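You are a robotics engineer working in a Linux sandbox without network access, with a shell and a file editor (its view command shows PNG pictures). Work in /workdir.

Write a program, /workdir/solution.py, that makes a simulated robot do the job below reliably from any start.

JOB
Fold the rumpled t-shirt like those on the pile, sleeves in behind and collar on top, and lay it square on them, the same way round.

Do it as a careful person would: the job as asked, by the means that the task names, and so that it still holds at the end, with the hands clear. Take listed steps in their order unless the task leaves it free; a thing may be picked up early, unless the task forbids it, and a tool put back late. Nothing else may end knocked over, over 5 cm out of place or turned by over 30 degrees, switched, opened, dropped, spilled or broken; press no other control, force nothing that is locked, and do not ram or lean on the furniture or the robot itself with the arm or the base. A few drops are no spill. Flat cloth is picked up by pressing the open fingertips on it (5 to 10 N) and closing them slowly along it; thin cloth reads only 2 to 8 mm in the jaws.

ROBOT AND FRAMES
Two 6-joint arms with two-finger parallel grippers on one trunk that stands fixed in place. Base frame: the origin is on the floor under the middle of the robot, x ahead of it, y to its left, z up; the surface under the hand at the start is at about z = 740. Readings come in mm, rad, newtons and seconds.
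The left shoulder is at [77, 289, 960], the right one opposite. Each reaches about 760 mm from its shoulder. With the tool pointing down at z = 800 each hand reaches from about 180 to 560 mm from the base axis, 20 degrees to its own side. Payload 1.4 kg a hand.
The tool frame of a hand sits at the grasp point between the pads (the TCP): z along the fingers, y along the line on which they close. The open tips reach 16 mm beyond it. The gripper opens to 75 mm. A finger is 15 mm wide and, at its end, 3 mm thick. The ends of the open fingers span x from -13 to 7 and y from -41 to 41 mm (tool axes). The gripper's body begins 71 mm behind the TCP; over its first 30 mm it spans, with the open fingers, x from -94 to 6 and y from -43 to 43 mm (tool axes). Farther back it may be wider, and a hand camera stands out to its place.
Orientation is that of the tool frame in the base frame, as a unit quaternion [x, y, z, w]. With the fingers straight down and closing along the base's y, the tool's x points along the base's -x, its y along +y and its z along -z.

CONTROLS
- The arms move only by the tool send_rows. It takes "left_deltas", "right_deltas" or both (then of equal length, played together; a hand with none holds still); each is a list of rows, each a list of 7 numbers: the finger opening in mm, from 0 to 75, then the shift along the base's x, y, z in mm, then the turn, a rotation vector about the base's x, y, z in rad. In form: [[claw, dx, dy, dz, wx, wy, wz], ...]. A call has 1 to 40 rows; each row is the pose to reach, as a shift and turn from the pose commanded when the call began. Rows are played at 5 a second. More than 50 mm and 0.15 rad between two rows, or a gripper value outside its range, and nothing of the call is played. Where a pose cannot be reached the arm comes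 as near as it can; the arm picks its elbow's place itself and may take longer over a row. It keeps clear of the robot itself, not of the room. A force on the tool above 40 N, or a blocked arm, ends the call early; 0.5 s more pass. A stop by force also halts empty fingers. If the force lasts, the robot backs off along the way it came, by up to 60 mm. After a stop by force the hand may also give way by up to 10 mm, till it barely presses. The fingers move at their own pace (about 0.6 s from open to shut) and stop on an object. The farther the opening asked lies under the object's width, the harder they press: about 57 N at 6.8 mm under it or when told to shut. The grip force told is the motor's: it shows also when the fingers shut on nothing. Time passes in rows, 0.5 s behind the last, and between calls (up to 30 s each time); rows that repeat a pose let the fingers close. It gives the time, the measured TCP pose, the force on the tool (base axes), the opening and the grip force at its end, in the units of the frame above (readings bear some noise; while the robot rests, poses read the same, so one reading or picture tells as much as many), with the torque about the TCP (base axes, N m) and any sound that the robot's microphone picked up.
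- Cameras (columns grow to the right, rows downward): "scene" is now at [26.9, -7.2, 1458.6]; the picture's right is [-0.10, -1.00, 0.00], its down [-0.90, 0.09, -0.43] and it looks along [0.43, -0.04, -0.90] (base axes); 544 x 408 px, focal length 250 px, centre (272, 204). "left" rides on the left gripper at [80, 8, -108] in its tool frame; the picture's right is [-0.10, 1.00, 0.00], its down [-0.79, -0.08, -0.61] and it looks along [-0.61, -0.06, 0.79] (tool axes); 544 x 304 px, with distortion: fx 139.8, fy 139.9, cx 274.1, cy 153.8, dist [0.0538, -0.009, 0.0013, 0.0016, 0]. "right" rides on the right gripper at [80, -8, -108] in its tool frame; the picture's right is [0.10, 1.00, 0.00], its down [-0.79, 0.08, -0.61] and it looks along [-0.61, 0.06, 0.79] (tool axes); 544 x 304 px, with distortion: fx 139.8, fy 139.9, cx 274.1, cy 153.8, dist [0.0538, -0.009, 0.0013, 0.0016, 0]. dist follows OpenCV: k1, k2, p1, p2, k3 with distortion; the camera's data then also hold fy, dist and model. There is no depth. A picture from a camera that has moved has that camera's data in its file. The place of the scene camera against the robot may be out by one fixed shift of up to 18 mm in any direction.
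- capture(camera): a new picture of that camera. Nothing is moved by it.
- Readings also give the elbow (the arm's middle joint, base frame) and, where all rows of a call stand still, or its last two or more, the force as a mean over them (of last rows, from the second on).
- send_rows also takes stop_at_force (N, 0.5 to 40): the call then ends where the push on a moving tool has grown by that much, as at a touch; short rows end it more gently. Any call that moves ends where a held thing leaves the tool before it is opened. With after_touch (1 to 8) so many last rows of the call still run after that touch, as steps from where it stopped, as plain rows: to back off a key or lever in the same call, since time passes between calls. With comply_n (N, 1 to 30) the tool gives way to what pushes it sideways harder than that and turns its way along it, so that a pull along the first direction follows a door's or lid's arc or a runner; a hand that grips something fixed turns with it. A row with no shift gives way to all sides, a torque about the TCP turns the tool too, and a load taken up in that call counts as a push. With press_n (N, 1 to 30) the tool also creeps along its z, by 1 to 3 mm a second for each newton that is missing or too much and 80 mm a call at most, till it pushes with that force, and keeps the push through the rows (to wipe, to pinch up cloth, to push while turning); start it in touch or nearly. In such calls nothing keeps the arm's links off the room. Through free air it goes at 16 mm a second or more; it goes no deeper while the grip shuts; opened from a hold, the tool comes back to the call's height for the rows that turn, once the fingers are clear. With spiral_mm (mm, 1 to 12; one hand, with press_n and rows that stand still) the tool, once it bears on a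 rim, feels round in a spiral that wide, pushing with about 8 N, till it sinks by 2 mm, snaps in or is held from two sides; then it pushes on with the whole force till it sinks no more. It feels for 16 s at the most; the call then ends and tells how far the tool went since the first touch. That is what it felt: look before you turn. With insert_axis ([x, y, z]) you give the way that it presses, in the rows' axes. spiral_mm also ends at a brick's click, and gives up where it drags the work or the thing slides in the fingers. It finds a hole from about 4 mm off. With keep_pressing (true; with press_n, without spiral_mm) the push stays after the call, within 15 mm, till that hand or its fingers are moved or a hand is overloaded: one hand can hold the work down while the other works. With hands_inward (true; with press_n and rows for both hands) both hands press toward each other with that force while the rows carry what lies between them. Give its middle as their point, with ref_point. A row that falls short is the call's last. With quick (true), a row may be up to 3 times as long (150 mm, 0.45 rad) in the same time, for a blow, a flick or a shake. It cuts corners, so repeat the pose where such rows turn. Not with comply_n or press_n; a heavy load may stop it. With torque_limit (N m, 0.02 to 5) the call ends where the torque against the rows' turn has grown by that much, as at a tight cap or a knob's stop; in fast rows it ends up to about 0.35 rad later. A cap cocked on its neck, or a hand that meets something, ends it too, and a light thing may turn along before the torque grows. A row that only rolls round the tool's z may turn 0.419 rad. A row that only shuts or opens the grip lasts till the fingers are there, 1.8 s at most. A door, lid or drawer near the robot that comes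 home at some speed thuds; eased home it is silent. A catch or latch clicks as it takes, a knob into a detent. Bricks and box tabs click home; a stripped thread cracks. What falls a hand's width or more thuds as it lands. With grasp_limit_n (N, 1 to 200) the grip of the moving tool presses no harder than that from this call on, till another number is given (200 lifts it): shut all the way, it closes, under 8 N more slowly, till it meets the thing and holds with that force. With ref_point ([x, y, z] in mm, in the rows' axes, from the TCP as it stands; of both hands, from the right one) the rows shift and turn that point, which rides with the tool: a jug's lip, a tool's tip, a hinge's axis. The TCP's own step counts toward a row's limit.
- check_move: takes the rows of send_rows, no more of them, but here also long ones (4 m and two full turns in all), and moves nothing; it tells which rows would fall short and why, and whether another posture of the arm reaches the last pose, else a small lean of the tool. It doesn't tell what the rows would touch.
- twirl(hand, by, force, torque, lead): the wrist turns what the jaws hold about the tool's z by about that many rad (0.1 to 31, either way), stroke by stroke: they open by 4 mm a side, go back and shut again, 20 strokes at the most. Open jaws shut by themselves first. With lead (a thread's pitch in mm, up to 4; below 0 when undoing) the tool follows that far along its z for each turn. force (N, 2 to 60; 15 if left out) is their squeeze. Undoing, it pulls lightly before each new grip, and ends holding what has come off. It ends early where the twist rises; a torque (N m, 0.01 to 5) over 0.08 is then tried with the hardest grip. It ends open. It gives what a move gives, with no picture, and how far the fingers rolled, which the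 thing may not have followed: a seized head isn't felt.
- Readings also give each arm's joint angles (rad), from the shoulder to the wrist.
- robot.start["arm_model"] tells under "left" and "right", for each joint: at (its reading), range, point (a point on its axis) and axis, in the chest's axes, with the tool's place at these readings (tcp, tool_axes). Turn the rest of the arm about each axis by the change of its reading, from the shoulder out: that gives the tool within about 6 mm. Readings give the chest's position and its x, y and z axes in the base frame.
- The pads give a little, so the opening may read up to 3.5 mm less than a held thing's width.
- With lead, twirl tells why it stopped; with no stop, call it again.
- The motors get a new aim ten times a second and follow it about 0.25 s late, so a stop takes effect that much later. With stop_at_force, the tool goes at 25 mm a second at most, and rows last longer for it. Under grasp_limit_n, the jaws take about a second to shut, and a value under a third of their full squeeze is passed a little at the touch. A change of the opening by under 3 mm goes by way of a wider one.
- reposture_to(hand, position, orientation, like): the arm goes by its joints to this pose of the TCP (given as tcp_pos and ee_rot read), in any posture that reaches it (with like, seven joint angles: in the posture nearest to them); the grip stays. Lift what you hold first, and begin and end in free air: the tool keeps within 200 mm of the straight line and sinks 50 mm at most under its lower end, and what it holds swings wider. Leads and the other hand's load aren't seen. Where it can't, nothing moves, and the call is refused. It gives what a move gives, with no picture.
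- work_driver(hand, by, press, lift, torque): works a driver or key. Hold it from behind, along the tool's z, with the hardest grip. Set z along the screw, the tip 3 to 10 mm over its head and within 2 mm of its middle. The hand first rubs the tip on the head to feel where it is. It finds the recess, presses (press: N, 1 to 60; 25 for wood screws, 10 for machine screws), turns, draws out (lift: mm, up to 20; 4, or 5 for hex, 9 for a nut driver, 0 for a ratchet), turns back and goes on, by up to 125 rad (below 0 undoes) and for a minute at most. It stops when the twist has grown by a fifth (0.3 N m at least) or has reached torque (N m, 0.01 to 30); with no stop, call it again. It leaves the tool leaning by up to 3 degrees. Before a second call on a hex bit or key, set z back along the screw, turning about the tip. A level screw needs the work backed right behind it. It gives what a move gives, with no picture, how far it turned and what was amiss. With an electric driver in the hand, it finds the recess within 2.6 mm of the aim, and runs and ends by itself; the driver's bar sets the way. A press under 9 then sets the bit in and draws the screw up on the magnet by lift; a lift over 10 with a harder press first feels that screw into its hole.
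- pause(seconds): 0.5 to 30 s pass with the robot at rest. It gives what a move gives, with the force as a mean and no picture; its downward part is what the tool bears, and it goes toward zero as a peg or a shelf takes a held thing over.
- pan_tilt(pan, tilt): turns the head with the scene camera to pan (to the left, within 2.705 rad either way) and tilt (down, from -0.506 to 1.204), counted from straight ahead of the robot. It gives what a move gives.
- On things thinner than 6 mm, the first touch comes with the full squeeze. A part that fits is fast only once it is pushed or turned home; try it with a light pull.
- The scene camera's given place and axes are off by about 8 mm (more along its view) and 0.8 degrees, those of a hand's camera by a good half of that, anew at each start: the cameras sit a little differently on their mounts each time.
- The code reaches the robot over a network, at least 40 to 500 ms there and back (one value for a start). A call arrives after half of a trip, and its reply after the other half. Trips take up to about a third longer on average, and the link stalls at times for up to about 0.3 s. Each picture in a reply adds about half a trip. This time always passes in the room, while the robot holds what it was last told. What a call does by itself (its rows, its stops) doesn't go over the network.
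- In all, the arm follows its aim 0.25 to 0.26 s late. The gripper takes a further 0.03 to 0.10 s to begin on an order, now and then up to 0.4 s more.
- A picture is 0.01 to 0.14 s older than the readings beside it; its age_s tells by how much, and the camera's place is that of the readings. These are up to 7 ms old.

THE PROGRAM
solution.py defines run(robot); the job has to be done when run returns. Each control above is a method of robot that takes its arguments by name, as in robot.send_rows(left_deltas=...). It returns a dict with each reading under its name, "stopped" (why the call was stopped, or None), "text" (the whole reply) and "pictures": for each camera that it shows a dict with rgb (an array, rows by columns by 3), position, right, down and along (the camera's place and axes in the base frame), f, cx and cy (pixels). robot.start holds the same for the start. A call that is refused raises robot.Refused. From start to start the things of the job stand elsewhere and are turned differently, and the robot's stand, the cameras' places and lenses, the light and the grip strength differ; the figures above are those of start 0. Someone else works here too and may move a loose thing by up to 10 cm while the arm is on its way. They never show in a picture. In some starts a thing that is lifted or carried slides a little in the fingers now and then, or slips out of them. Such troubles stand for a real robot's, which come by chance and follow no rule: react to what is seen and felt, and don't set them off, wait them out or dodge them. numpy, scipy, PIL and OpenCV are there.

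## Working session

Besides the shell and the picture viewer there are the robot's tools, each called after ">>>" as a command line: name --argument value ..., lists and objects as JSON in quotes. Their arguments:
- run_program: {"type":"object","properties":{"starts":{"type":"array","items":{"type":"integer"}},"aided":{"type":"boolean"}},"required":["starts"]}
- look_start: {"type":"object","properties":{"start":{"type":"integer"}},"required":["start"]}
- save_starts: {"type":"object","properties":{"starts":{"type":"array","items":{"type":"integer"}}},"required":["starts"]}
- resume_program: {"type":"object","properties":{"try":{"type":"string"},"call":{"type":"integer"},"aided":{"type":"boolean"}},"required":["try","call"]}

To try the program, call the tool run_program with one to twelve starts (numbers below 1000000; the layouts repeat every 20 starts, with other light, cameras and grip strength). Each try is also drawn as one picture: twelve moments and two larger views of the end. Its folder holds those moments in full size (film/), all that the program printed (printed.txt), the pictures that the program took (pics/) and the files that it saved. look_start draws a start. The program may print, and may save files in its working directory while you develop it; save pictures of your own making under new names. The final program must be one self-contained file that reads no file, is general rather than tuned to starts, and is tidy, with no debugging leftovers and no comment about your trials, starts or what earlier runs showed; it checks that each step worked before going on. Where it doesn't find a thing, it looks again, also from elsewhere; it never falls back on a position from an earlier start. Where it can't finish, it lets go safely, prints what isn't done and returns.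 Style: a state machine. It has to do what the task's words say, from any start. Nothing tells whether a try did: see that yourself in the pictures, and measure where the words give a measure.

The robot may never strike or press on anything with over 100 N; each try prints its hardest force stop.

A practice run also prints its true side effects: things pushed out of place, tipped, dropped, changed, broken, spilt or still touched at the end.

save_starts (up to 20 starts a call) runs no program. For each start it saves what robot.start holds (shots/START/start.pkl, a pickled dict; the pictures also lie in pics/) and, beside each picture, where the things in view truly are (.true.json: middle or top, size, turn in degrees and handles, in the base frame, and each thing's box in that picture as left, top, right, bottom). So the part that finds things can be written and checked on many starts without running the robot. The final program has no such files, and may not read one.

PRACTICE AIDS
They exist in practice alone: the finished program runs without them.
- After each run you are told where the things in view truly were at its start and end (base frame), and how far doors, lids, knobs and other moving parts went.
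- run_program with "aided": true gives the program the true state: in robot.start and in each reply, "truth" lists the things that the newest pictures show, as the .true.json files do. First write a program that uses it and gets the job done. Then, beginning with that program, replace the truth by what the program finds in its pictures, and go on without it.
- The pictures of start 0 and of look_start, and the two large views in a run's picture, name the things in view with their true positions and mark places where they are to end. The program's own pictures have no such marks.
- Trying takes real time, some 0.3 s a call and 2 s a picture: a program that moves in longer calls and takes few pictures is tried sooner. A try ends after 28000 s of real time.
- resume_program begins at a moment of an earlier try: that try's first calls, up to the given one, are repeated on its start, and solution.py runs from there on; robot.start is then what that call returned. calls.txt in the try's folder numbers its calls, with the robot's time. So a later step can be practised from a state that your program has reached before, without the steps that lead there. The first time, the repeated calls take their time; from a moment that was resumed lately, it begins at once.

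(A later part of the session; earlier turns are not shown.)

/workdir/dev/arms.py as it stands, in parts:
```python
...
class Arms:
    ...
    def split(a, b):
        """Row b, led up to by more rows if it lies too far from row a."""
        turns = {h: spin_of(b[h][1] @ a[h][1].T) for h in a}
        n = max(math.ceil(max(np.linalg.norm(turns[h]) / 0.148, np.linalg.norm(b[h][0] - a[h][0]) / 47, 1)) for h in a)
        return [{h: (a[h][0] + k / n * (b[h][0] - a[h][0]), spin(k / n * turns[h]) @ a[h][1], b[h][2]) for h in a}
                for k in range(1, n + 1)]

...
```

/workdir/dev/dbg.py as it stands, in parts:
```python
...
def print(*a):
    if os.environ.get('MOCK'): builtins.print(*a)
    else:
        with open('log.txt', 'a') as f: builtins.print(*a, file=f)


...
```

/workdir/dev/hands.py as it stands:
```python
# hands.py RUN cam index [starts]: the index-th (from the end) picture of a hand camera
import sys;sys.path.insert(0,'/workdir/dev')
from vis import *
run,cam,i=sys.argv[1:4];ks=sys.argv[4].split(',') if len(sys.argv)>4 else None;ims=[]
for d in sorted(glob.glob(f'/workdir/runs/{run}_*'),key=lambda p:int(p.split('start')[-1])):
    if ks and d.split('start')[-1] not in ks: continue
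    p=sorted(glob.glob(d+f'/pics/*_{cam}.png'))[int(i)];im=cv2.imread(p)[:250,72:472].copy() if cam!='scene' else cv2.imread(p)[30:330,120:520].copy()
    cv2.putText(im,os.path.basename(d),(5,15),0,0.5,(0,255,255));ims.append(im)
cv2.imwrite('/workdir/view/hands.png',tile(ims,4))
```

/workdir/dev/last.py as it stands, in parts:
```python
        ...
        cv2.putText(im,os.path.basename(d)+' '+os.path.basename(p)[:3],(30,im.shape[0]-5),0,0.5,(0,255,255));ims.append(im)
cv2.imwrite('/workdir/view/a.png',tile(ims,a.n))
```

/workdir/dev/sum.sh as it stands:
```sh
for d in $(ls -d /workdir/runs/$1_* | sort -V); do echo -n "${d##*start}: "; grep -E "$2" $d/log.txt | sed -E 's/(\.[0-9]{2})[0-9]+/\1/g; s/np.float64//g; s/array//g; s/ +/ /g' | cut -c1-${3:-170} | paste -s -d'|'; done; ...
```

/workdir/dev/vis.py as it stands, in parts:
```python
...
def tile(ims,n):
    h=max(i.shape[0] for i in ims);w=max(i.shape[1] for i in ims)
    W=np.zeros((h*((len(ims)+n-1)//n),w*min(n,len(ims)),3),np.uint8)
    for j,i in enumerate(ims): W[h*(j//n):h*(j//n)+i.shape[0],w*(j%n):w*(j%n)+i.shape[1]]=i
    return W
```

```bash
cd /workdir && for r in 022 024 025 026; do for d in $(ls -d runs/${r}_* | sort -V); do echo -n "${d##*start} "; grep -E "^(up|hang|laid) r" $d/log.txt | sed -E 's/^(.).*open ([0-9.]+) ([0-9]+).*/\1\2(\3)/' | tr '\n' ' '; grep -E "^(press|closed) r" $d/log.txt | tail -2 | sed -E 's/ +/ /g; s/err \[0 0 0\]//' | cut -c7-60 | tr '\n' ' '; echo; done; done; python3 dev/hands.py 026 right -2; ls runs/026_start65/pics/*png | tr '\n' ' '
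```

```text
22 u4.5(5) u3.6(52) h3.6(52) u4.9(45) h4.9(44) l4.8(44) r [414 39 746]  F [3 2 1] open 75.0 0.1  r [417 50 741]  F [-1 -3 13] open 8.6 6.8 
24 u3.6(52) u3.0(55) h3.0(54) u8.1(8) h7.8(6) l7.5(7) h7.5(7) l7.5(6) r [422 66 749] err [ 2 -6 -2] F [-1 -1 2] open 75.0 0.  r [425 69 742]  F [-1 -3 12] open 8.1 10.5 
25 u3.5(52) u3.2(57) h3.2(58) u6.2(34) h5.3(59) l5.1(59) r [388 49 749] err [ 0 -5 -1] F [ 0 -3 11] open 74.8 0  r [396 55 746]  F [ 0 -3 13] open 6.2 35.5 
28 u2.9(58) r [ 594 -289 749] err [-3 0 2] F [0 0 2] open 59.5 0.1  r [ 602 -282 739]  F [4 2 8] open 2.9 58.3 
29 u3.2(51) u3.2(49) h3.2(49) u6.1(41) h5.8(40) l5.8(39) h5.8(39) l5.4(38) h5.4(37) l5.4(37) r [411 50 749]  F [ 0 0 -2] open 74.9 0.2  r [406 56 742]  F [ 0 -1 12] open 6.1 41.7 
30 u3.7(46) u3.7(48) h3.5(46) u5.8(9) h5.3(8) l5.3(6) h3.7(58) l3.5(57) h3.5(57) l3.0(57) r [441 72 749] err [ 2 -3 2] F [1 0 7] open 62.3 0.1  r [446 83 747]  F [-1 -5 13] open 6.2 12.1 
31 r [ 555 -269 749] err [-3 0 3] F [0 0 2] open 60.0 0.0 
32 r [ 601 -247 749] err [-2 0 3] F [-6 -1 0] open 60.0 0 
33 u3.8(52) u3.2(59) h3.2(59) u8.3(7) h8.1(6) l5.5(56) r [361 41 749] err [ 0 -6 -3] F [0 0 4] open 74.8 0.2  r [363 44 743]  F [ 0 -1 13] open 8.7 11.0 
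35 u3.4(50) u3.3(51) h3.3(51) u5.3(51) h5.0(50) l5.0(51) h5.0(50) l5.0(50) h5.0(51) l5.0(51) r [432 70 749] err [ 1 -8 -1] F [4 0 8] open 74.8 0.1  r [439 72 744]  F [ 2 0 13] open 5.3 51.3 
38 u3.6(43) u3.2(51) h3.2(50) u6.0(56) h5.8(56) l5.6(56) r [404 53 749] err [ 2 -6 0] F [0 0 6] open 74.8 0.0  r [413 59 745]  F [ 1 0 11] open 6.0 55.7 
39 u3.3(56) u3.3(47) h3.3(47) u4.4(56) h4.4(55) l4.1(56) h4.1(55) l3.7(55) h3.7(56) l3.3(55) r [426 57 749] err [ 1 -5 0] F [ 0 -2 8] open 61.8 0.2  r [434 63 749]  F [4 3 4] open 4.4 56.4 
40 u4.0(50) u3.2(57) h3.0(57) u5.5(57) h5.3(57) l4.9(57) h4.8(57) l4.6(56) r [396 55 755] err [ 1 -4 -3] F [-2 0 2] open 75.0 0.0  r [403 61 746]  F [ 2 0 14] open 5.7 56.9 
41 u3.6(54) u2.9(55) h2.9(55) u5.8(37) h5.3(35) l5.3(34) r [408 35 755] err [ 2 -6 -4] F [0 0 2] open 74.9 0.0  r [417 40 744]  F [ 1 -1 11] open 5.8 38.0 
42 u4.1(10) u3.9(51) h3.9(52) u5.5(46) h5.3(44) l5.3(45) r [364 28 755] err [ 4 -8 -3] F [0 0 1] open 75.0 0.0  r [369 29 742]  F [-1 -2 14] open 8.7 7.4 
43 u3.4(52) u3.8(36) h3.4(36) u5.7(39) h5.3(38) l5.3(38) r [354 45 755] err [ 1 -5 -4] F [-1 0 2] open 74.9 0.0  r [350 44 742]  F [-3 -4 12] open 5.7 40.0 
44 u3.2(55) u3.0(55) h3.0(55) u8.2(5) h5.7(51) l5.5(51) r [388 45 755] err [ 1 -5 -3] F [0 0 2] open 74.9 0.1  r [393 52 744]  F [3 2 2] open 8.4 7.3 
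45 u3.9(58) u3.4(60) h3.4(60) u6.2(10) h6.2(9) l6.0(8) r [394 44 755] err [ 0 -6 -4] F [0 0 1] open 74.9 0.0  r [402 50 745]  F [ 1 -1 12] open 6.5 12.1 
46 u3.7(44) u3.1(56) h3.1(57) u4.1(46) h3.7(45) l3.7(44) r [411 33 755] err [ 3 -6 -4] F [0 0 3] open 75.1 0.0  r [421 39 742]  F [ 4 0 15] open 4.1 46.9 
47 u3.0(55) u3.8(40) h3.5(39) u6.8(42) h6.0(39) l5.8(37) h5.5(35) l5.2(35) r [412 49 755] err [ 2 -4 -4] F [ 0 -1 3] open 75.0 0.  r [421 55 745]  F [-2 -3 11] open 6.8 44.2 
48 u2.9(58) u3.4(58) h3.2(57) u6.2(31) h5.4(57) l5.1(58) h5.1(57) l5.0(58) h5.0(58) l4.8(57) r [413 48 755] err [ 1 -7 -6] F [0 0 1] open 75.0 0.0  r [414 50 740]  F [ 1 0 13] open 6.2 31.4 
49 u3.5(41) u3.2(43) h3.2(44) u5.6(42) h5.3(41) l5.2(40) h5.1(39) l4.9(39) r [383 32 755] err [ 0 -5 -3] F [0 0 1] open 75.0 0.1  r [386 35 744]  F [-3 -3 2] open 5.6 42.9 
50 u3.4(57) u2.7(55) h2.7(55) u5.9(44) h5.2(42) l5.2(41) r [435 48 755] err [ 1 -8 -1] F [-4 -5 5] open 75.0 0.  r [445 52 748]  F [ 5 0 13] open 5.9 45.3 
51 u3.7(58) u3.2(57) h3.1(58) u5.8(45) h5.6(44) l5.5(45) r [374 40 755] err [ 0 -4 -4] F [0 1 2] open 75.0 0.1  r [376 44 743]  F [-1 -3 12] open 5.8 45.9 
52 u3.5(49) u6.5(10) h5.8(5) u8.2(6) h5.8(55) l5.8(55) h5.5(53) l5.5(53) r [397 71 755] err [ 1 -4 -4] F [0 0 1] open 75.0 0.1  r [398 77 745]  F [ 0 -1 12] open 9.0 11.3 
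53 u3.5(58) u5.2(56) h4.9(53) u5.9(54) h5.6(52) l5.6(52) h5.2(51) l5.2(51) r [361 43 755] err [ 1 -7 -3] F [0 0 2] open 74.9 0.1  r [364 45 743]  F [ 2 0 13] open 8.8 7.2 
54 u3.6(52) u3.1(53) h3.1(53) u7.9(6) h5.2(51) l5.2(50) r [390 36 755] err [ 2 -7 -4] F [0 0 1] open 74.9 0.1  r [399 41 743]  F [ 0 -1 12] open 8.5 8.7 
55 u3.4(51) u3.6(50) h3.6(51) r [ 532 -190 755] err [ 0 -5 -3] F [0 0 2] open 59.9 0  r [ 531 -190 741]  F [-3 1 9] open 3.6 51.0 
56 u3.1(60) u3.4(49) h3.3(49) u5.3(60) h5.0(60) l5.0(59) h4.8(60) l4.8(59) r [417 38 755] err [-1 -2 1] F [0 0 1] open 74.6 0.1  r [424 50 743]  F [ 1 0 12] open 5.4 60.4 
57 u3.3(60) u4.0(45) h4.0(45) u6.1(43) h6.1(43) l6.0(43) h6.0(43) l6.0(42) h5.8(42) l5.8(41) r [444 60 755] err [ 1 -5 -3] F [0 0 2] open 74.8 0.1  r [451 70 745]  F [-7 -5 2] open 6.1 43.8 
58 u3.2(41) u5.1(14) h4.8(12) u5.1(55) h4.9(55) l4.9(56) h4.8(55) l4.8(55) r [417 51 755] err [ 0 -7 -4] F [2 0 2] open 75.0 0.1  r [425 55 744]  F [-2 -3 11] open 8.0 8.0 
59 u3.2(55) u3.2(49) h3.2(49) u3.5(19) u5.8(39) h5.2(36) l5.0(35) h5.0(34) l4.5(55) h4.2(56) l4.2(55) r [416 59 755] err [-6 -7 -4] F [-2 -2 7] open 74.8 0.  r [421 62 745]  F [ 0 -3 16] open 6.0 39.8 
60 u3.2(56) u3.2(47) h3.2(46) u4.3(56) h4.0(57) l4.0(57) h3.6(56) l3.6(56) r [249 47 755] err [ 2 -4 -4] F [ 0 -2 8] open 74.9 0.  r [256 55 747]  F [ 0 -1 12] open 6.8 7.1 
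61 u3.7(51) u3.5(55) h3.5(55) u5.1(55) h4.6(54) l4.6(55) h4.4(55) l4.4(55) h4.4(55) l4.1(55) r [382 40 755] err [-4 -2 1] F [-2 -2 1] open 75.0 0.2  r [385 49 745]  F [ 0 -2 12] open 5.3 55.2 
62 u3.4(52) u2.9(52) h2.9(51) u5.5(52) h5.0(51) l5.0(52) r [402 43 755] err [ 3 -5 -3] F [0 0 2] open 75.0 0.1  r [410 48 742]  F [ 1 -1 13] open 6.1 29.4 
63 u3.6(52) u3.9(52) h3.8(52) u5.7(45) h5.5(44) l5.5(43) h5.3(43) l5.2(43) r [271 21 755] err [ 1 -4 -4] F [ 0 -1 2] open 75.0 0.  r [273 27 742]  F [-1 -3 13] open 8.8 5.8 
64 u3.1(55) u3.1(55) h3.1(55) u4.7(52) h4.7(51) l4.7(50) h4.7(50) l4.7(50) r [375 32 755] err [ 1 -4 -3] F [0 0 2] open 74.7 0.1  r [382 39 741]  F [ 1 0 13] open 7.8 6.9 
65 u3.0(60) u3.8(60) h3.6(59) u4.9(45) h4.8(44) l4.8(43) h4.7(43) l4.8(44) h4.7(43) l4.7(44) r [350 43 755] err [ 1 -6 -4] F [-3 -3 2] open 74.9 0.  r [365 51 745]  F [ 2 -1 13] open 8.8 6.0 
66 u3.5(47) u3.1(56) h3.1(57) u3.8(43) u7.7(8) h7.3(7) l7.7(7) h7.3(6) l7.3(6) r [413 68 755] err [ -7 -10 -6] F [-3 -4 5] open 74.9   r [413 69 743]  F [ 3 -1 16] open 8.4 13.1 
67 u3.5(54) u3.5(55) h3.5(54) u7.8(48) h7.0(45) l7.0(43) h6.7(41) l6.4(41) r [387 48 755] err [ 2 -5 -3] F [0 0 1] open 74.8 0.0  r [395 52 745]  F [-2 -3 11] open 7.8 48.8 
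68 u3.4(50) u3.2(39) h3.1(38) r [ 523 -192 755] err [-5 -3 -4] F [2 0 0] open 59.8 0  r [ 515 -188 741]  F [3 2 9] open 3.2 39.4 
69 u3.2(52) u3.1(52) h3.1(53) u8.3(5) h5.9(50) l5.7(49) h5.7(49) l5.7(49) h5.6(48) l5.6(48) r [374 37 755] err [ 0 -5 -4] F [0 0 1] open 75.0 0.0  r [373 38 742]  F [ 2 0 12] open 8.8 8.1 
70 u3.3(58) u3.0(39) h3.0(39) u4.6(57) h4.3(58) l4.3(58) r [413 53 755] err [ 0 -6 -2] F [-4 -5 7] open 74.2 0.  r [420 58 751]  F [5 2 4] open 4.6 57.6 
71 u3.4(58) u2.9(58) h2.9(57) u5.8(45) h5.6(44) l5.4(43) r [373 51 755] err [ 2 -3 -4] F [0 0 2] open 74.7 0.1  r [375 57 746]  F [0 0 3] open 5.8 45.4 
72 u3.8(16) u3.8(49) h3.8(49) u6.1(45) h6.1(44) l5.8(43) h5.8(43) l5.8(43) r [383 57 755] err [ 1 -5 -4] F [0 0 2] open 74.9 0.0  r [386 60 745]  F [ 1 -1 12] open 6.1 45.1 
73 u3.6(43) u3.1(56) h3.1(57) u5.5(57) h5.4(56) l5.4(57) h5.4(57) l5.4(57) r [377 50 755] err [ 0 -5 -3] F [0 0 1] open 74.9 0.0  r [376 51 742]  F [ 0 -1 13] open 8.2 7.4 
74 u3.5(41) u4.2(6) h4.1(6) u6.3(41) h6.2(40) l6.0(39) h6.0(38) l5.9(39) r [372 42 755] err [-1 -3 1] F [0 0 2] open 74.7 0.1  r [372 48 746]  F [0 0 3] open 6.4 41.0 
75 u3.9(49) u3.1(51) h3.1(51) u5.5(45) h5.5(44) l5.5(45) h5.5(44) l5.5(44) r [381 52 755] err [ 2 -5 -3] F [0 0 1] open 74.9 0.0  r [391 58 744]  F [ 2 0 12] open 9.0 7.2 
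runs/026_start65/pics/000_left.png runs/026_start65/pics/000_right.png runs/026_start65/pics/000_scene.png runs/026_start65/pics/003_scene.png runs/026_start65/pics/004_left.png runs/026_start65/pics/005_right.png runs/026_start65/pics/008_scene.png runs/026_start65/pics/009_left.png runs/026_start65/pics/010_right.png runs/026_start65/pics/023_left.png runs/026_start65/pics/024_right.png runs/026_start65/pics/028_scene.png runs/026_start65/pics/030_scene.png runs/026_start65/pics/031_left.png runs/026_start65/pics/032_right.png runs/026_start65/pics/046_scene.png runs/026_start65/pics/054_scene.png runs/026_start65/pics/056_scene.png runs/026_start65/pics/057_left.png runs/026_start65/pics/058_right.png runs/026_start65/pics/068_scene.png runs/026_start65/pics/073_scene.png runs/026_start65/pics/078_scene.png runs/026_start65/pics/080_left.png runs/026_start65/pics/081_right.png runs/026_start65/pics/085_scene.png runs/026_start65/pics/092_scene.png 
```

View /workdir/view/hands.png

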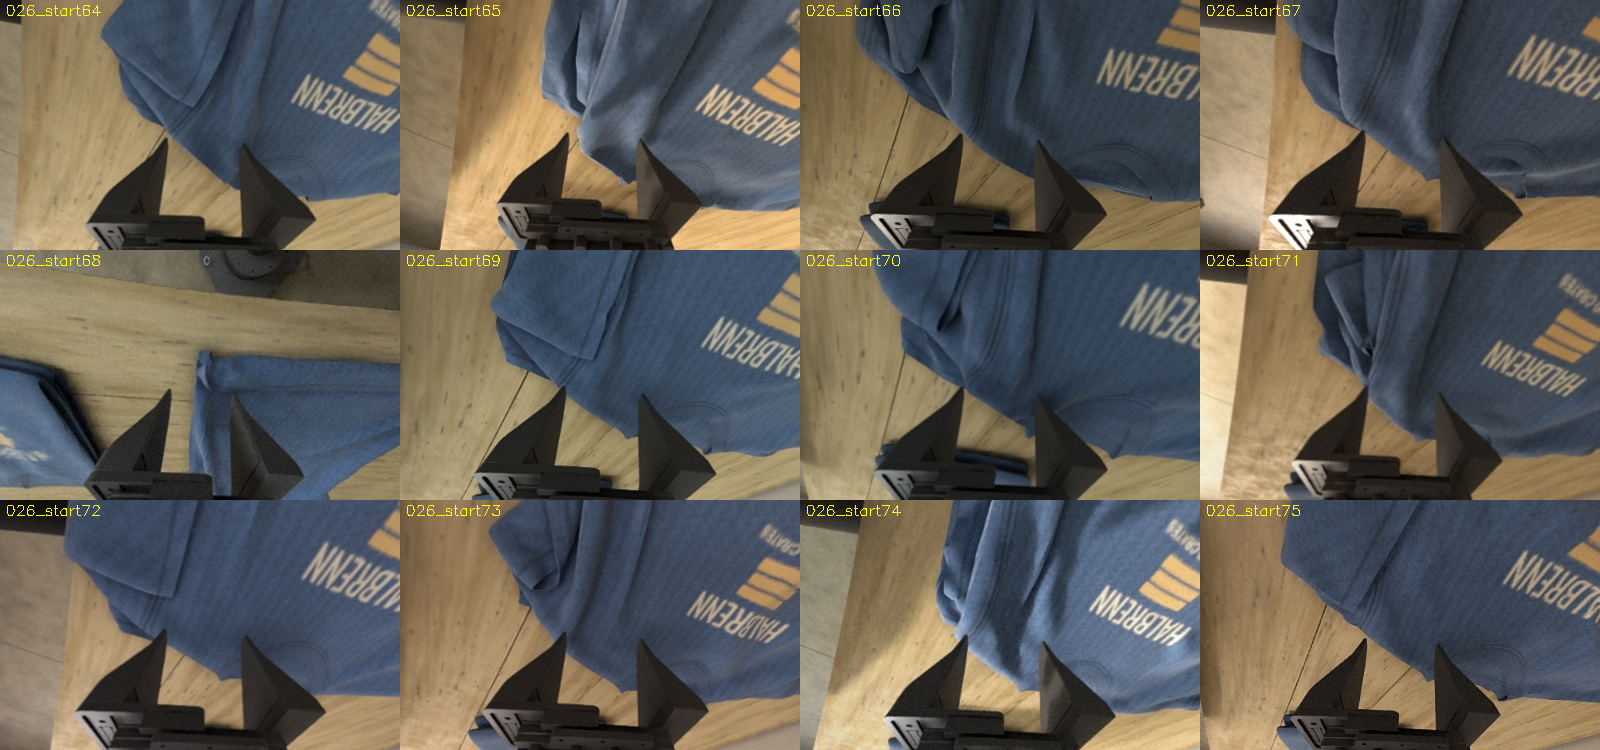

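```bash
cd /workdir && cat > dev/t_taut.py <<'EOF'
import sys,re,glob,numpy as np
num=lambda s:[float(x) for x in re.findall(r'-?\d+\.?\d*',s.replace('float64',''))]
X=[]
for run in sys.argv[1:]:
  for d in sorted(glob.glob(f'/workdir/runs/{run}_*'),key=lambda p:int(p.split('start')[-1])):
    H=None;hg={};cl={};pr={}
    for l in open(d+'/log.txt'):
        if l.startswith('waist'): W=num(l)
        if l.startswith('closed'): cl[l[7]]=num(l)
        if l.startswith('press'): pr[l[6]]=num(l)
        if l.startswith('hang span'): S=num(l)[0]
        elif l.startswith('hang'): hg[l[5]]=num(l)
        if l.startswith('halved'): H=num(l);break
    if not H or H[3]>10: continue
    u=np.subtract(hg['l'][:2],hg['r'][:2]);u/=np.linalg.norm(u)
    e=(np.array(hg['l'][3:5])-hg['r'][3:5])@u;F=(np.array(hg['l'][6:8])-hg['r'][6:8])@u/2
    c=np.subtract(cl['l'][:2],cl['r'][:2])
    X.append([int(d.split('start')[-1]),e,F,S,np.linalg.norm(c),c[0]+W[2]*c[1],W[4]+W[5],hg['l'][9],hg['r'][9],W[7]-W[6],W[8],H[4],H[5],H[6],H[7]*100,H[9],H[10]+H[11]])
X=np.array(X);names='k err F span closed dx seams ol or pw plat pf L lat slant chest width'.split()
np.set_printoptions(linewidth=200,suppress=True,precision=2)
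print(*['%6s'%n for n in names])
for r in X[np.argsort(X[:,1])]: print(*['%6.1f'%v for v in r])
C=np.corrcoef(X.T)
for i in range(11,17): print(*['%6.2f'%v for v in C[i]],names[i])
EOF
python3 dev/t_taut.py 024 025 026
```

```text
     k    err      F   span closed     dx  seams     ol     or     pw   plat     pf      L    lat  slant  chest  width
  58.0  -19.6   -9.0  406.0  352.0   10.1  442.0    4.6    4.8  167.5  -16.5  132.0  345.8   36.0  -27.0  213.0  472.0
  61.0  -18.0   -7.8  406.0  348.1    8.0  425.0    4.4    3.5  160.8    0.7  132.0  332.8   36.0  -21.0  200.0  470.0
  63.0  -16.1   -6.3  406.0  371.2    0.1  450.0    6.4    3.8  160.4  -32.4  147.0  357.4   20.0  -12.0  209.0  462.0
  49.0  -15.4   -6.7  399.2  384.4   13.2  445.0    3.4    3.2  154.3  -28.9  142.0  346.4   30.0  -17.0  203.0  494.0
  65.0  -14.9   -5.9  406.0  371.0   -2.3  442.0    3.2    3.6  160.8  -22.1  175.0  384.8  -12.0    3.0  209.0  465.0
  42.0  -14.2   -4.9  386.4  356.5   14.4  439.0    3.9    3.9  166.1  -25.3  166.0  375.1  -20.0    7.0  208.0  459.0
  69.0  -14.2   -6.2  406.0  381.3   16.0  447.0    3.4    3.1  163.8  -31.3  137.0  353.4   24.0  -18.0  216.0  490.0
  62.0  -13.6   -6.6  406.0  382.3   10.2  464.0    2.9    2.9  167.4  -21.8  145.0  358.6   18.0  -16.0  213.0  490.0
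  57.0  -13.0   -6.8  406.0  371.1   11.6  447.0    3.4    4.0  158.9  -19.5  126.0  328.0   36.0  -27.0  201.0  468.0
  64.0  -11.7   -5.5  406.0  382.0    5.8  438.0    3.4    3.1  160.5  -26.7  160.0  358.3   18.0  -16.0  197.0  451.0
  53.0  -11.4   -3.2  406.0  383.7   -0.0  460.0    3.1    4.9  157.2  -44.9  164.0  389.0    4.0   -0.0  224.0  495.0
  59.0  -11.4   -5.4  406.0  369.7  -10.9  434.0    3.5    3.2  159.5  -10.6  158.0  360.5   30.0  -23.0  201.0  462.0
  43.0  -11.3   -5.9  380.5  365.1   28.9  432.0    3.4    3.4  153.7  -30.4  159.0  376.9   12.0  -11.0  217.0  448.0
  72.0   -9.2   -5.1  424.4  396.0    2.0  477.0    2.9    3.8  164.4  -19.2  142.0  367.9    6.0   -8.0  224.0  488.0
  46.0   -8.9   -4.2  400.7  387.1    3.6  451.0    3.1    3.1  153.2    5.6  155.0  371.3   18.0  -14.0  215.0  491.0
  52.0   -8.9   -5.4  406.0  386.3   -0.6  466.0    3.5    5.8  160.4  -21.8  135.0  346.5   20.0  -23.0  210.0  533.0
  71.0   -8.5   -3.6  406.0  377.9    4.2  465.0    3.4    2.9  160.0  -41.6  155.0  375.8   12.0  -12.0  220.0  486.0
  66.0   -8.2   -5.2  406.0  368.1   -2.6  443.0    3.1    3.1  160.9   10.7  145.0  347.8   56.0  -24.0  202.0  503.0
  44.0   -8.2   -5.5  406.8  395.0    2.0  469.0    3.6    3.0  163.1  -22.0  160.0  380.6    0.0   -4.0  220.0  482.0
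  48.0   -8.1   -5.4  407.4  384.2   12.0  457.0    3.4    3.2  163.9  -19.7  136.0  342.9   14.0  -15.0  206.0  504.0
  74.0   -7.6   -1.6  406.0  378.4    1.9  472.0    4.6    4.1  163.1  -36.3  157.0  382.9    8.0   -2.0  225.0  476.0
  54.0   -7.3   -4.0  406.0  392.2   -4.2  459.0    3.6    3.1  162.0  -17.1  154.0  370.2   12.0   -6.0  215.0  462.0
  73.0   -7.0   -5.4  410.7  396.2    8.8  458.0    3.4    3.1  157.3  -10.7  159.0  381.5   10.0  -16.0  221.0  469.0
  56.0   -7.0   -2.5  406.0  383.0    7.5  453.0    3.2    3.3  164.6  -21.5  143.0  361.7   22.0  -19.0  218.0  479.0
  75.0   -6.3   -3.2  406.0  380.7   -4.0  454.0    3.9    3.1  162.1  -32.5  145.0  362.5    0.0   -5.0  216.0  488.0
  45.0   -6.3   -1.3  406.7  392.1   11.6  452.0    3.1    3.4  155.1  -19.6  150.0  363.2   14.0  -12.0  213.0  474.0
  40.0   -6.0   -4.3  396.7  380.4   -9.4  459.0    3.2    3.0  162.1   -1.3  151.0  377.1    8.0  -10.0  225.0  484.0
  51.0   -5.4   -5.1  395.0  381.3    6.9  467.0    3.0    3.1  154.7  -35.0  155.0  368.2   14.0  -14.0  213.0  497.0
  55.0   -4.4   -4.3  412.5  391.6   -5.4  484.0    3.0    3.6  165.7  -14.4  156.0  380.5   12.0  -11.0  223.0  514.0
  47.0   -4.4   -3.5  407.8  396.2    4.8  480.0    3.0    3.5  159.6  -10.8  153.0  369.3   18.0  -15.0  215.0  501.0
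  67.0   -4.4   -4.0  414.0  399.2    2.0  474.0    2.9    3.5  160.9  -16.5  146.0  365.1    8.0  -13.0  218.0  485.0
  41.0   -3.5   -3.5  396.6  391.2  -11.5  453.0    3.6    2.9  148.7  -10.7  137.0  346.3   26.0  -20.0  209.0  470.0
  70.0   -3.5   -2.2  406.0  364.7   -7.4  435.0    3.6    3.0  163.1    9.8  142.0  365.2   -4.0   -4.0  222.0  477.0
  60.0   -1.3   -5.1  412.4  399.2   -5.0  475.0    2.9    3.2  163.3   -3.7  135.0  356.7   12.0  -14.0  220.0  517.0
  50.0   -1.2   -3.1  394.7  378.6  -13.4  445.0    4.0    2.7  152.6    1.9  141.0  356.9   22.0  -10.0  215.0  473.0
 -0.07   0.01   0.27  -0.22   0.08  -0.01   0.05  -0.13  -0.10  -0.07  -0.29   1.00   0.86  -0.59   0.66   0.21  -0.30 pf
  0.02   0.26   0.46  -0.06   0.28  -0.11   0.36  -0.19  -0.06   0.04  -0.27   0.86   1.00  -0.71   0.75   0.68  -0.09 L
  0.00  -0.20  -0.38   0.07  -0.19   0.04  -0.24   0.10  -0.00  -0.20   0.30  -0.59  -0.71   1.00  -0.89  -0.51   0.12 lat
  0.00   0.15   0.45  -0.14   0.07  -0.11   0.15   0.03  -0.05   0.13  -0.27   0.66   0.75  -0.89   1.00   0.47  -0.18 slant
  0.12   0.48   0.50   0.19   0.42  -0.17   0.60  -0.17   0.02   0.17  -0.11   0.21   0.68  -0.51   0.47   1.00   0.24 chest
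 -0.01   0.35   0.09   0.37   0.43  -0.18   0.62  -0.39   0.25   0.16   0.09  -0.30  -0.09   0.12  -0.18   0.24   1.00 width
```

```bash
cd /workdir && grep -h "^VAR" runs/01[5-9]_*/log.txt runs/02[0-3]_*/log.txt | sed -E 's/^VAR [0-9]* ?//' | sort | uniq -c; grep -n "both(560\|both(710" dev/job0*.py dev/ops017.py | cut -c1-200; ls runs/026_start64/film/; python3 - <<'EOF'
import sys;sys.path.insert(0,'/workdir/dev')
from vis import *
ims=[]
for d in sorted(glob.glob('/workdir/runs/02[456]_*')):
    L=open(d+'/calls.txt').read().split('\n')
    print(d[-11:],[l.split()[1] for l in L[7:18]],[os.path.basename(p) for p in sorted(glob.glob(d+'/film/*'))][1:4])
EOF
```

```text
      9 
      1 (30, 20) {'left': array([523.8, 203.7]), 'right': array([ 535.8, -219.1])}
      1 (30, 20) {'left': array([527.9, 183.7]), 'right': array([ 549.5, -186.7])}
      1 (30, 20) {'left': array([534.7, 207.4]), 'right': array([ 535.3, -193.6])}
      1 (30, 20) {'left': array([541. , 173.7]), 'right': array([ 546.4, -231.3])}
      1 (30, 20) {'left': array([541.8, 225.3]), 'right': array([ 561.6, -179.3])}
      1 (30, 20) {'left': array([547.3, 257.9]), 'right': array([ 552.7, -115. ])}
      3 (30, 23)
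      1 (53, 20) {'left': array([ 648.3, -190. ]), 'right': array([ 650.6, -318. ])}
      1 (53, 20) {'left': array([514.4, 154.8]), 'right': array([ 527.8, -220. ])}
      1 (53, 20) {'left': array([520.2, 167. ]), 'right': array([ 544.3, -213.2])}
      1 (53, 20) {'left': array([522.1, 150.7]), 'right': array([ 535.6, -228. ])}
      1 (53, 20) {'left': array([527.5, 154.1]), 'right': array([ 531.8, -223.9])}
      1 (53, 20) {'left': array([550.5, 216.5]), 'right': array([ 561.3, -130.4])}
      3 (53, 23)
      4 (53, 40)
      1 -0.15 9 0 75 0 0
      1 .2 7 6 75 0 0
      1 34 0 75 0 1
      1 7 6 0 150 0
      1 7 6 40 130 0
      1 7 6 75 0 0
      1 9 0 0 150 0
      1 9 0 75 0 0
      1 {'lean': 0, 'opl': 50, 'press': 13, 'sweep': 28, 'pop': 0, 'tight': 4}
      1 {'lean': 0, 'opl': 50, 'press': 8, 'sweep': 15, 'pop': 75, 'tight': 4}
      1 {'lean': 0, 'opl': 50, 'press': 8, 'sweep': 5, 'pop': 0, 'tight': 4}
      1 {'lean': 0, 'opl': 55, 'sweep': 15, 'arc': 1, 'tight': 4, 'ey': 225, 'trav': 1, 'ru': 15}
      1 {'lean': 0, 'opl': 55, 'sweep': 28, 'arc': 0, 'tight': 4, 'ey': 260, 'trav': 1.1, 'ru': 0}
      1 {'lean': 0, 'opl': 55, 'sweep': 5, 'arc': 0, 'tight': 4, 'ey': 225, 'trav': 1, 'ru': 0}
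      1 {'lean': 0, 'opl': 72, 'press': 13, 'sweep': 15, 'pop': 75, 'tight': 12}
      1 {'lean': 0, 'opl': 72, 'press': 13, 'sweep': 5, 'pop': 0, 'tight': 12}
      1 {'lean': 0, 'opl': 72, 'press': 8, 'sweep': 28, 'pop': 0, 'tight': 12}
      1 {'lean': 0, 'opl': 72, 'sweep': 15, 'arc': 1, 'tight': 12, 'ey': 260, 'trav': 1.1, 'ru': 0}
      1 {'lean': 0, 'opl': 72, 'sweep': 28, 'arc': 0, 'tight': 12, 'ey': 225, 'trav': 1, 'ru': 0}
      1 {'lean': 0, 'opl': 72, 'sweep': 5, 'arc': 0, 'tight': 12, 'ey': 260, 'trav': 1.1, 'ru': 15}
      1 {'lean': 0.6, 'opl': 50, 'press': 13, 'sweep': 5, 'pop': 75, 'tight': 12}
      1 {'lean': 0.6, 'opl': 50, 'press': 8, 'sweep': 15, 'pop': 0, 'tight': 12}
      1 {'lean': 0.6, 'opl': 50, 'press': 8, 'sweep': 28, 'pop': 75, 'tight': 12}
      1 {'lean': 0.6, 'opl': 55, 'sweep': 15, 'arc': 0, 'tight': 12, 'ey': 225, 'trav': 1, 'ru': 0}
      1 {'lean': 0.6, 'opl': 55, 'sweep': 28, 'arc': 1, 'tight': 12, 'ey': 225, 'trav': 1, 'ru': 15}
      1 {'lean': 0.6, 'opl': 55, 'sweep': 5, 'arc': 1, 'tight': 12, 'ey': 260, 'trav': 1.1, 'ru': 0}
      1 {'lean': 0.6, 'opl': 66, 'sweep': 10, 'flat': 0, 'tight': 8, 'low': 325, 'ru': 0, 'hs': 190, 'back': False}
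      1 {'lean': 0.6, 'opl': 66, 'sweep': 10, 'flat': 0, 'tight': 8, 'low': 345, 'ru': 0, 'hs': 190, 'back': False}
      1 {'lean': 0.6, 'opl': 66, 'sweep': 10, 'flat': 0, 'tight': 8, 'low': 365, 'ru': 0, 'hs': 120, 'back': False}
      1 {'lean': 0.6, 'opl': 66, 'sweep': 10, 'flat': 1, 'tight': 8, 'low': 325, 'ru': 0, 'hs': 120, 'back': False}
      1 {'lean': 0.6, 'opl': 66, 'sweep': 10, 'flat': 1, 'tight': 8, 'low': 345, 'ru': 0, 'hs': 120, 'back': True}
      1 {'lean': 0.6, 'opl': 66, 'sweep': 10, 'flat': 1, 'tight': 8, 'low': 365, 'ru': 0, 'hs': 190, 'back': False}
      1 {'lean': 0.6, 'opl': 66, 'sweep': 25, 'flat': 0, 'tight': 8, 'low': 325, 'ru': 0, 'hs': 120, 'back': False}
      1 {'lean': 0.6, 'opl': 66, 'sweep': 25, 'flat': 0, 'tight': 8, 'low': 345, 'ru': 0, 'hs': 190, 'back': False}
      1 {'lean': 0.6, 'opl': 66, 'sweep': 25, 'flat': 0, 'tight': 8, 'low': 365, 'ru': 0, 'hs': 190, 'back': False}
      1 {'lean': 0.6, 'opl': 66, 'sweep': 25, 'flat': 1, 'tight': 8, 'low': 325, 'ru': 0, 'hs': 190, 'back': False}
      1 {'lean': 0.6, 'opl': 66, 'sweep': 25, 'flat': 1, 'tight': 8, 'low': 345, 'ru': 0, 'hs': 120, 'back': False}
      1 {'lean': 0.6, 'opl': 66, 'sweep': 25, 'flat': 1, 'tight': 8, 'low': 365, 'ru': 0, 'hs': 120, 'back': False}
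      1 {'lean': 0.6, 'opl': 72, 'press': 13, 'sweep': 15, 'pop': 0, 'tight': 4}
      1 {'lean': 0.6, 'opl': 72, 'press': 13, 'sweep': 28, 'pop': 75, 'tight': 4}
      1 {'lean': 0.6, 'opl': 72, 'press': 8, 'sweep': 5, 'pop': 75, 'tight': 4}
      1 {'lean': 0.6, 'opl': 72, 'sweep': 15, 'arc': 0, 'tight': 4, 'ey': 260, 'trav': 1.1, 'ru': 15}
      1 {'lean': 0.6, 'opl': 72, 'sweep': 28, 'arc': 1, 'tight': 4, 'ey': 260, 'trav': 1.1, 'ru': 0}
      1 {'lean': 0.6, 'opl': 72, 'sweep': 5, 'arc': 1, 'tight': 4, 'ey': 225, 'trav': 1, 'ru': 0}
      3 {'span': 412, 'hf': 540}
      3 {'span': 412, 'hf': 580}
      6 {'span': 420, 'hf': 440}
      6 {'span': 420, 'hf': 470}
      3 {'span': 426, 'hf': 540}
      3 {'span': 426, 'hf': 580}
      1 {'sweep': 0} False
      1 {'twist': 0, 'ru': 139, 'iron': 0, 'opr': 75}
      2 {'twist': 0, 'ru': 139, 'iron': 10, 'opr': 75}
      1 {'twist': 0, 'ru': 139, 'iron': 20, 'opr': 62}
      2 {'twist': 0, 'ru': 152, 'iron': 10, 'opr': 62}
      1 {'twist': 0, 'ru': 152, 'iron': 20, 'opr': 75}
      2 {'twist': 0.12, 'ru': 139, 'iron': 10, 'opr': 75}
      2 {'twist': 0.12, 'ru': 139, 'iron': 20, 'opr': 75}
      1 {'twist': 0.12, 'ru': 152, 'iron': 0, 'opr': 75}
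      1 {'w': 0, 'p': 0, 'k': 1}
      1 {'w': 0, 'p': 3, 'k': 2}
      1 {'w': 0, 'p': 4, 'k': 1}
      1 {'w': 15, 'p': 0, 'k': 2}
      1 {'w': 15, 'p': 1, 'k': 1}
      1 {'w': 15, 'p': 4, 'k': 2}
      1 {'w': 30, 'p': 0, 'k': 3}
      1 {'w': 30, 'p': 1, 'k': 2}
      1 {'w': 30, 'p': 2, 'k': 1}
      1 {'w': 45, 'p': 1, 'k': 3}
      1 {'w': 45, 'p': 2, 'k': 2}
      1 {'w': 45, 'p': 3, 'k': 1}
dev/job018.py:206:        self.carry(both(560, 250, 400), both(500, 500), both(500, 720))
dev/job019.py:196:        self.carry(both(560, 250, 400), both(540, 500), both(560, 725), both(630, 720, speed=150))
dev/job019.py:197:        self.carry(both(710, 630), both(760, 530), both(780, 475), both(690, 440), both(500, 300), both(370, 140),
dev/job020.py:200:        self.carry(both(560, 250, 400), both(540, 500), both(560, 725), both(630, 720, speed=150))
dev/job020.py:201:        self.carry(both(710, 630), both(760, 530), both(780, 475), both(690, 440), both(500, 300), both(370, 140),
dev/job022.py:201:        self.carry(both(560, 250, 400), both(540, 500), both(560, 725), both(630, 720, speed=150))
dev/job022.py:202:        self.carry(both(710, 630), both(760, 530), both(780, 475), both(690, 440), both(500, 300), both(370, 140),
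dev/job024.py:203:        self.carry(both(560, 250, 400), both(540, 500), both(560, 725), both(630, 720, speed=150))
dev/job024.py:204:        self.carry(both(710, 630), both(760, 530), both(780, 475), both(690, 440), both(500, 300), both(370, 140),
dev/job025.py:203:        self.carry(both(560, 250, 400), both(540, 500), both(560, 725), both(630, 720, speed=150))
dev/job025.py:204:        self.carry(both(710, 630), both(760, 530), both(780, 475), both(690, 440), both(500, 300), both(370, 140),
00_0s.png
01_9s.png
02_23s.png
03_36s.png
04_59s.png
05_73s.png
06_87s.png
07_92s.png
08_120s.png
09_131s.png
10_144s.png
11_160s.png
024_start40 ['9.9', '10.1', '11.8', '22.2', '23.5', '29.3', '36.7', '38.4', '38.6', '38.9', '40.0'] ['01_10s.png', '02_29s.png', '03_42s.png']
024_start41 ['9.6', '9.8', '11.3', '26.9', '27.9', '33.3', '40.6', '43.1', '43.2', '43.3', '44.4'] ['01_9s.png', '02_33s.png', '03_47s.png']
024_start42 ['11.2', '11.7', '13.5', '28.8', '29.9', '35.6', '43.4', '49.8', '50.1', '50.5', '51.8'] ['01_10s.png', '02_36s.png', '03_50s.png']
024_start43 ['10.2', '10.5', '12.2', '23.3', '24.4', '29.8', '37.3', '39.0', '39.2', '39.5', '40.7'] ['01_10s.png', '02_30s.png', '03_43s.png']
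024_start44 ['10.9', '11.3', '13.0', '33.1', '34.3', '35.8', '37.4', '42.9', '44.1', '49.6', '57.1'] ['01_11s.png', '02_43s.png', '03_63s.png']
024_start45 ['9.0', '9.2', '10.7', '16.3', '17.4', '22.8', '30.2', '31.8', '31.9', '32.0', '33.3'] ['01_9s.png', '02_30s.png', '03_36s.png']
024_start46 ['9.8', '10.0', '11.6', '17.5', '18.7', '20.1', '21.6', '27.4', '28.5', '33.8', '41.2'] ['01_10s.png', '02_27s.png', '03_47s.png']
024_start47 ['10.8', '11.1', '13.0', '32.5', '33.9', '39.4', '46.9', '48.7', '48.9', '49.2', '50.4'] ['01_10s.png', '02_39s.png', '03_53s.png']
024_start48 ['9.9', '10.1', '11.7', '17.9', '19.0', '24.5', '31.9', '33.6', '33.7', '33.9', '35.0'] ['01_10s.png', '02_32s.png', '03_42s.png']
024_start49 ['8.9', '9.0', '10.5', '15.1', '16.1', '21.6', '29.5', '31.8', '31.9', '31.9', '33.0'] ['01_15s.png', '02_29s.png', '03_40s.png']
024_start50 ['9.1', '9.2', '10.7', '26.3', '27.3', '32.8', '40.8', '42.4', '42.5', '42.6', '43.7'] ['01_26s.png', '02_41s.png', '03_51s.png']
024_start51 ['10.6', '11.0', '12.6', '23.2', '24.4', '30.0', '37.5', '40.5', '40.7', '41.1', '42.3'] ['01_10s.png', '02_30s.png', '03_45s.png']
025_start52 ['9.8', '10.0', '11.6', '18.0', '19.2', '24.5', '32.0', '38.3', '38.4', '38.6', '39.7'] ['01_10s.png', '02_24s.png', '03_42s.png']
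025_start53 ['10.5', '10.8', '12.5', '18.4', '19.6', '24.9', '32.4', '38.7', '38.9', '39.2', '40.5'] ['01_10s.png', '02_25s.png', '03_44s.png']
025_start54 ['8.9', '8.9', '10.4', '31.0', '32.0', '37.5', '44.8', '46.4', '46.5', '46.5', '47.5'] ['01_9s.png', '02_45s.png', '03_50s.png']
025_start55 ['10.5', '10.7', '12.6', '17.8', '19.0', '24.5', '31.9', '38.1', '38.2', '38.3', '39.4'] ['01_10s.png', '02_18s.png', '03_32s.png']
025_start56 ['8.7', '8.9', '10.3', '20.9', '21.9', '27.2', '34.6', '36.2', '36.2', '36.4', '37.4'] ['01_8s.png', '02_35s.png', '03_40s.png']
025_start57 ['13.3', '13.9', '16.0', '22.4', '23.9', '29.6', '37.4', '39.3', '39.8', '40.5', '42.2'] ['01_12s.png', '02_37s.png', '03_45s.png']
025_start58 ['9.7', '9.9', '11.7', '17.6', '18.7', '24.3', '31.7', '39.3', '39.5', '39.7', '40.9'] ['01_9s.png', '02_24s.png', '03_43s.png']
025_start59 ['10.7', '11.2', '13.2', '23.8', '25.4', '30.8', '38.4', '44.8', '45.1', '45.6', '46.9'] ['01_10s.png', '02_38s.png', '03_50s.png']
025_start60 ['9.8', '10.0', '11.6', '21.4', '22.5', '27.9', '35.4', '41.6', '41.8', '42.0', '43.1'] ['01_10s.png', '02_28s.png', '03_46s.png']
025_start61 ['10.9', '11.3', '13.1', '19.0', '20.2', '25.8', '33.3', '36.4', '36.8', '37.1', '38.4'] ['01_11s.png', '02_33s.png', '03_58s.png']
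025_start62 ['9.5', '9.7', '11.3', '22.5', '23.6', '28.9', '36.2', '38.0', '38.1', '38.3', '39.5'] ['01_9s.png', '02_29s.png', '03_42s.png']
025_start63 ['9.6', '9.7', '11.2', '27.0', '28.0', '33.4', '40.8', '42.6', '42.7', '42.8', '43.9'] ['01_27s.png', '02_41s.png', '03_50s.png']
026_start64 ['9.2', '9.4', '10.8', '16.6', '17.6', '23.0', '30.4', '32.1', '32.2', '32.3', '33.4'] ['01_9s.png', '02_23s.png', '03_36s.png']
026_start65 ['9.9', '10.2', '11.9', '27.3', '33.0', '34.1', '39.4', '47.0', '48.7', '48.8', '49.1'] ['01_10s.png', '02_39s.png', '03_53s.png']
026_start66 ['8.7', '8.9', '10.3', '24.2', '25.0', '26.3', '27.7', '29.1', '38.9', '39.9', '45.1'] ['01_23s.png', '02_39s.png', '03_58s.png']
026_start67 ['9.2', '9.3', '10.9', '16.7', '17.7', '23.4', '31.4', '33.0', '33.1', '33.3', '34.3'] ['01_17s.png', '02_31s.png', '03_41s.png']
026_start68 ['9.7', '10.0', '11.6', '17.5', '18.6', '24.1', '31.6', '33.3', '33.4', '33.7', '34.8'] ['01_9s.png', '02_17s.png', '03_24s.png']
026_start69 ['9.6', '9.8', '11.3', '16.6', '17.6', '23.1', '31.2', '33.0', '33.2', '33.4', '34.5'] ['01_9s.png', '02_31s.png', '03_42s.png']
026_start70 ['10.2', '10.5', '12.2', '22.9', '23.9', '29.5', '37.6', '39.4', '39.5', '39.8', '41.0'] ['01_10s.png', '02_30s.png', '03_44s.png']
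026_start71 ['9.9', '10.2', '11.8', '17.8', '18.9', '24.4', '31.9', '34.4', '34.6', '34.8', '35.9'] ['01_10s.png', '02_24s.png', '03_38s.png']
026_start72 ['9.8', '10.0', '11.6', '26.4', '32.1', '33.2', '38.7', '46.3', '48.0', '48.1', '48.4'] ['01_10s.png', '02_32s.png', '03_52s.png']
026_start73 ['9.6', '9.8', '11.4', '17.2', '18.3', '23.6', '31.1', '32.8', '32.9', '33.1', '34.2'] ['01_9s.png', '02_24s.png', '03_37s.png']
026_start74 ['13.0', '13.7', '15.7', '23.1', '24.7', '30.6', '38.4', '40.4', '40.8', '41.5', '43.0'] ['01_12s.png', '02_31s.png', '03_46s.png']
026_start75 ['13.0', '13.6', '15.8', '21.3', '22.9', '28.7', '36.4', '38.3', '38.7', '39.3', '40.9'] ['01_12s.png', '02_29s.png', '03_44s.png']
```

```bash
cd /workdir && python3 - <<'EOF'
import sys;sys.path.insert(0,'/workdir/dev')
from vis import *
ims=[]
for d in '024_start40 024_start42 024_start43 024_start47 025_start52 025_start53 025_start58 025_start60 026_start64 026_start65 026_start71 026_start74'.split():
    im=cv2.imread(sorted(glob.glob(f'/workdir/runs/{d}/film/02*'))[0])[:260,100:444].copy();cv2.putText(im,d,(5,250),0,0.5,(0,255,255));ims.append(im)
cv2.imwrite('/workdir/view/a.png',tile(ims,4))
EOF
sh dev/sum.sh 017 "^VAR|^waist" 120; sh dev/sum.sh 018 "^VAR|^waist" 120;  sh dev/sum.sh 016 "^VAR|^waist" 120
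```

```text
0: VAR {'span': 420, 'hf': 440}|waist left 207|waist right 245|VAR (53, 20) {'left': ([522.1, 150.7]), 'right': ([ 535.6, -228. ])}
1: VAR {'span': 420, 'hf': 470}|waist left 208|waist right 240|VAR (53, 20) {'left': ([514.4, 154.8]), 'right': ([ 527.8, -220. ])}
3: VAR {'span': 420, 'hf': 470}|waist left 225|waist right 248|VAR (30, 20) {'left': ([523.8, 203.7]), 'right': ([ 535.8, -219.1])}
6: VAR {'span': 420, 'hf': 440}|waist left 229|waist right 226|VAR (30, 20) {'left': ([541.8, 225.3]), 'right': ([ 561.6, -179.3])}
7: VAR {'span': 420, 'hf': 470}|waist left 202|waist right 219|VAR (30, 20) {'left': ([527.9, 183.7]), 'right': ([ 549.5, -186.7])}
8: VAR {'span': 420, 'hf': 440}|waist left 79|waist right 122|VAR (53, 20) {'left': ([ 648.3, -190. ]), 'right': ([ 650.6, -318. ])}
9: VAR {'span': 420, 'hf': 470}|waist left 196|waist right 224|VAR (53, 20) {'left': ([550.5, 216.5]), 'right': ([ 561.3, -130.4])}
10: VAR {'span': 420, 'hf': 440}|waist left 210|waist right 213|VAR (30, 20) {'left': ([547.3, 257.9]), 'right': ([ 552.7, -115. ])}
11: VAR {'span': 420, 'hf': 470}|waist left 222|waist right 229|VAR (30, 20) {'left': ([534.7, 207.4]), 'right': ([ 535.3, -193.6])}
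14: VAR {'span': 420, 'hf': 440}|waist left 208|waist right 247|VAR (30, 20) {'left': ([541. , 173.7]), 'right': ([ 546.4, -231.3])}
16: VAR {'span': 420, 'hf': 440}|waist left 209|waist right 242|VAR (53, 20) {'left': ([527.5, 154.1]), 'right': ([ 531.8, -223.9])}
17: VAR {'span': 420, 'hf': 470}|waist left 216|waist right 238|VAR (53, 20) {'left': ([520.2, 167. ]), 'right': ([ 544.3, -213.2])}
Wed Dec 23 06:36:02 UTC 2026
0: VAR {'lean': 0, 'opl': 50, 'press': 8, 'sweep': 5, 'pop': 0, 'tight': 4}|waist [246.6 -11. ] 0.02 2.7 {'left': 232.0, 'right': 215.0}
1: VAR {'lean': 0.6, 'opl': 50, 'press': 8, 'sweep': 15, 'pop': 0, 'tight': 12}|waist [236.5 -3. ] 0.03 1.1 {'left': 230.0, 'right': 242.0}
3: VAR {'lean': 0.6, 'opl': 72, 'press': 8, 'sweep': 5, 'pop': 75, 'tight': 4}|waist [259.1 6. ] 0.03 2.9 {'left': 182.0, 'right': 238.0}
6: VAR {'lean': 0, 'opl': 72, 'press': 13, 'sweep': 5, 'pop': 0, 'tight': 12}|waist [275.4 10. ] 0.02 1.4 {'left': 227.0, 'right': 210.0}
7: VAR {'lean': 0.6, 'opl': 72, 'press': 13, 'sweep': 15, 'pop': 0, 'tight': 4}|waist [259.6 9. ] 0.07 1.6 {'left': 224.0, 'right': 252.0}
8: VAR {'lean': 0, 'opl': 50, 'press': 13, 'sweep': 28, 'pop': 0, 'tight': 4}|waist [253.7 28. ] -0.04 1.6 {'left': 213.0, 'right': 211.0}
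9: VAR {'lean': 0.6, 'opl': 50, 'press': 13, 'sweep': 5, 'pop': 75, 'tight': 12}|waist [274.5 89. ] 0.01 1.4 {'left': 175.0, 'right': 248.0}
10: VAR {'lean': 0, 'opl': 72, 'press': 13, 'sweep': 15, 'pop': 75, 'tight': 12}|waist [275.9 89. ] 0.05 1.0 {'left': 222.0, 'right': 264.0}
11: VAR {'lean': 0.6, 'opl': 72, 'press': 13, 'sweep': 28, 'pop': 75, 'tight': 4}|waist [257.3 11. ] 0.04 0.6 {'left': 212.0, 'right': 241.0}
14: VAR {'lean': 0, 'opl': 72, 'press': 8, 'sweep': 28, 'pop': 0, 'tight': 12}|waist [262.3 -2. ] 0.03 2.0 {'left': 218.0, 'right': 233.0}
16: VAR {'lean': 0, 'opl': 50, 'press': 8, 'sweep': 15, 'pop': 75, 'tight': 4}|waist [245.4 -14. ] -0.0 1.5 {'left': 230.0, 'right': 239.0}
17: VAR {'lean': 0.6, 'opl': 50, 'press': 8, 'sweep': 28, 'pop': 75, 'tight': 12}|waist [261.3 -13. ] 0.03 2.5 {'left': 222.0, 'right': 240.0}
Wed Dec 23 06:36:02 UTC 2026
1: VAR 0 9 0 75 0 0
8: VAR 0 7 6 75 0 0
9: VAR -0.15 9 0 75 0 0
11: VAR 0.2 7 6 75 0 0
14: VAR 0 9 0 0 150 0
16: VAR 0 7 6 0 150 0
17: VAR 0 34 0 75 0 1
18: VAR 0 7 6 40 130 0
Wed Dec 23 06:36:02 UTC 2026
```

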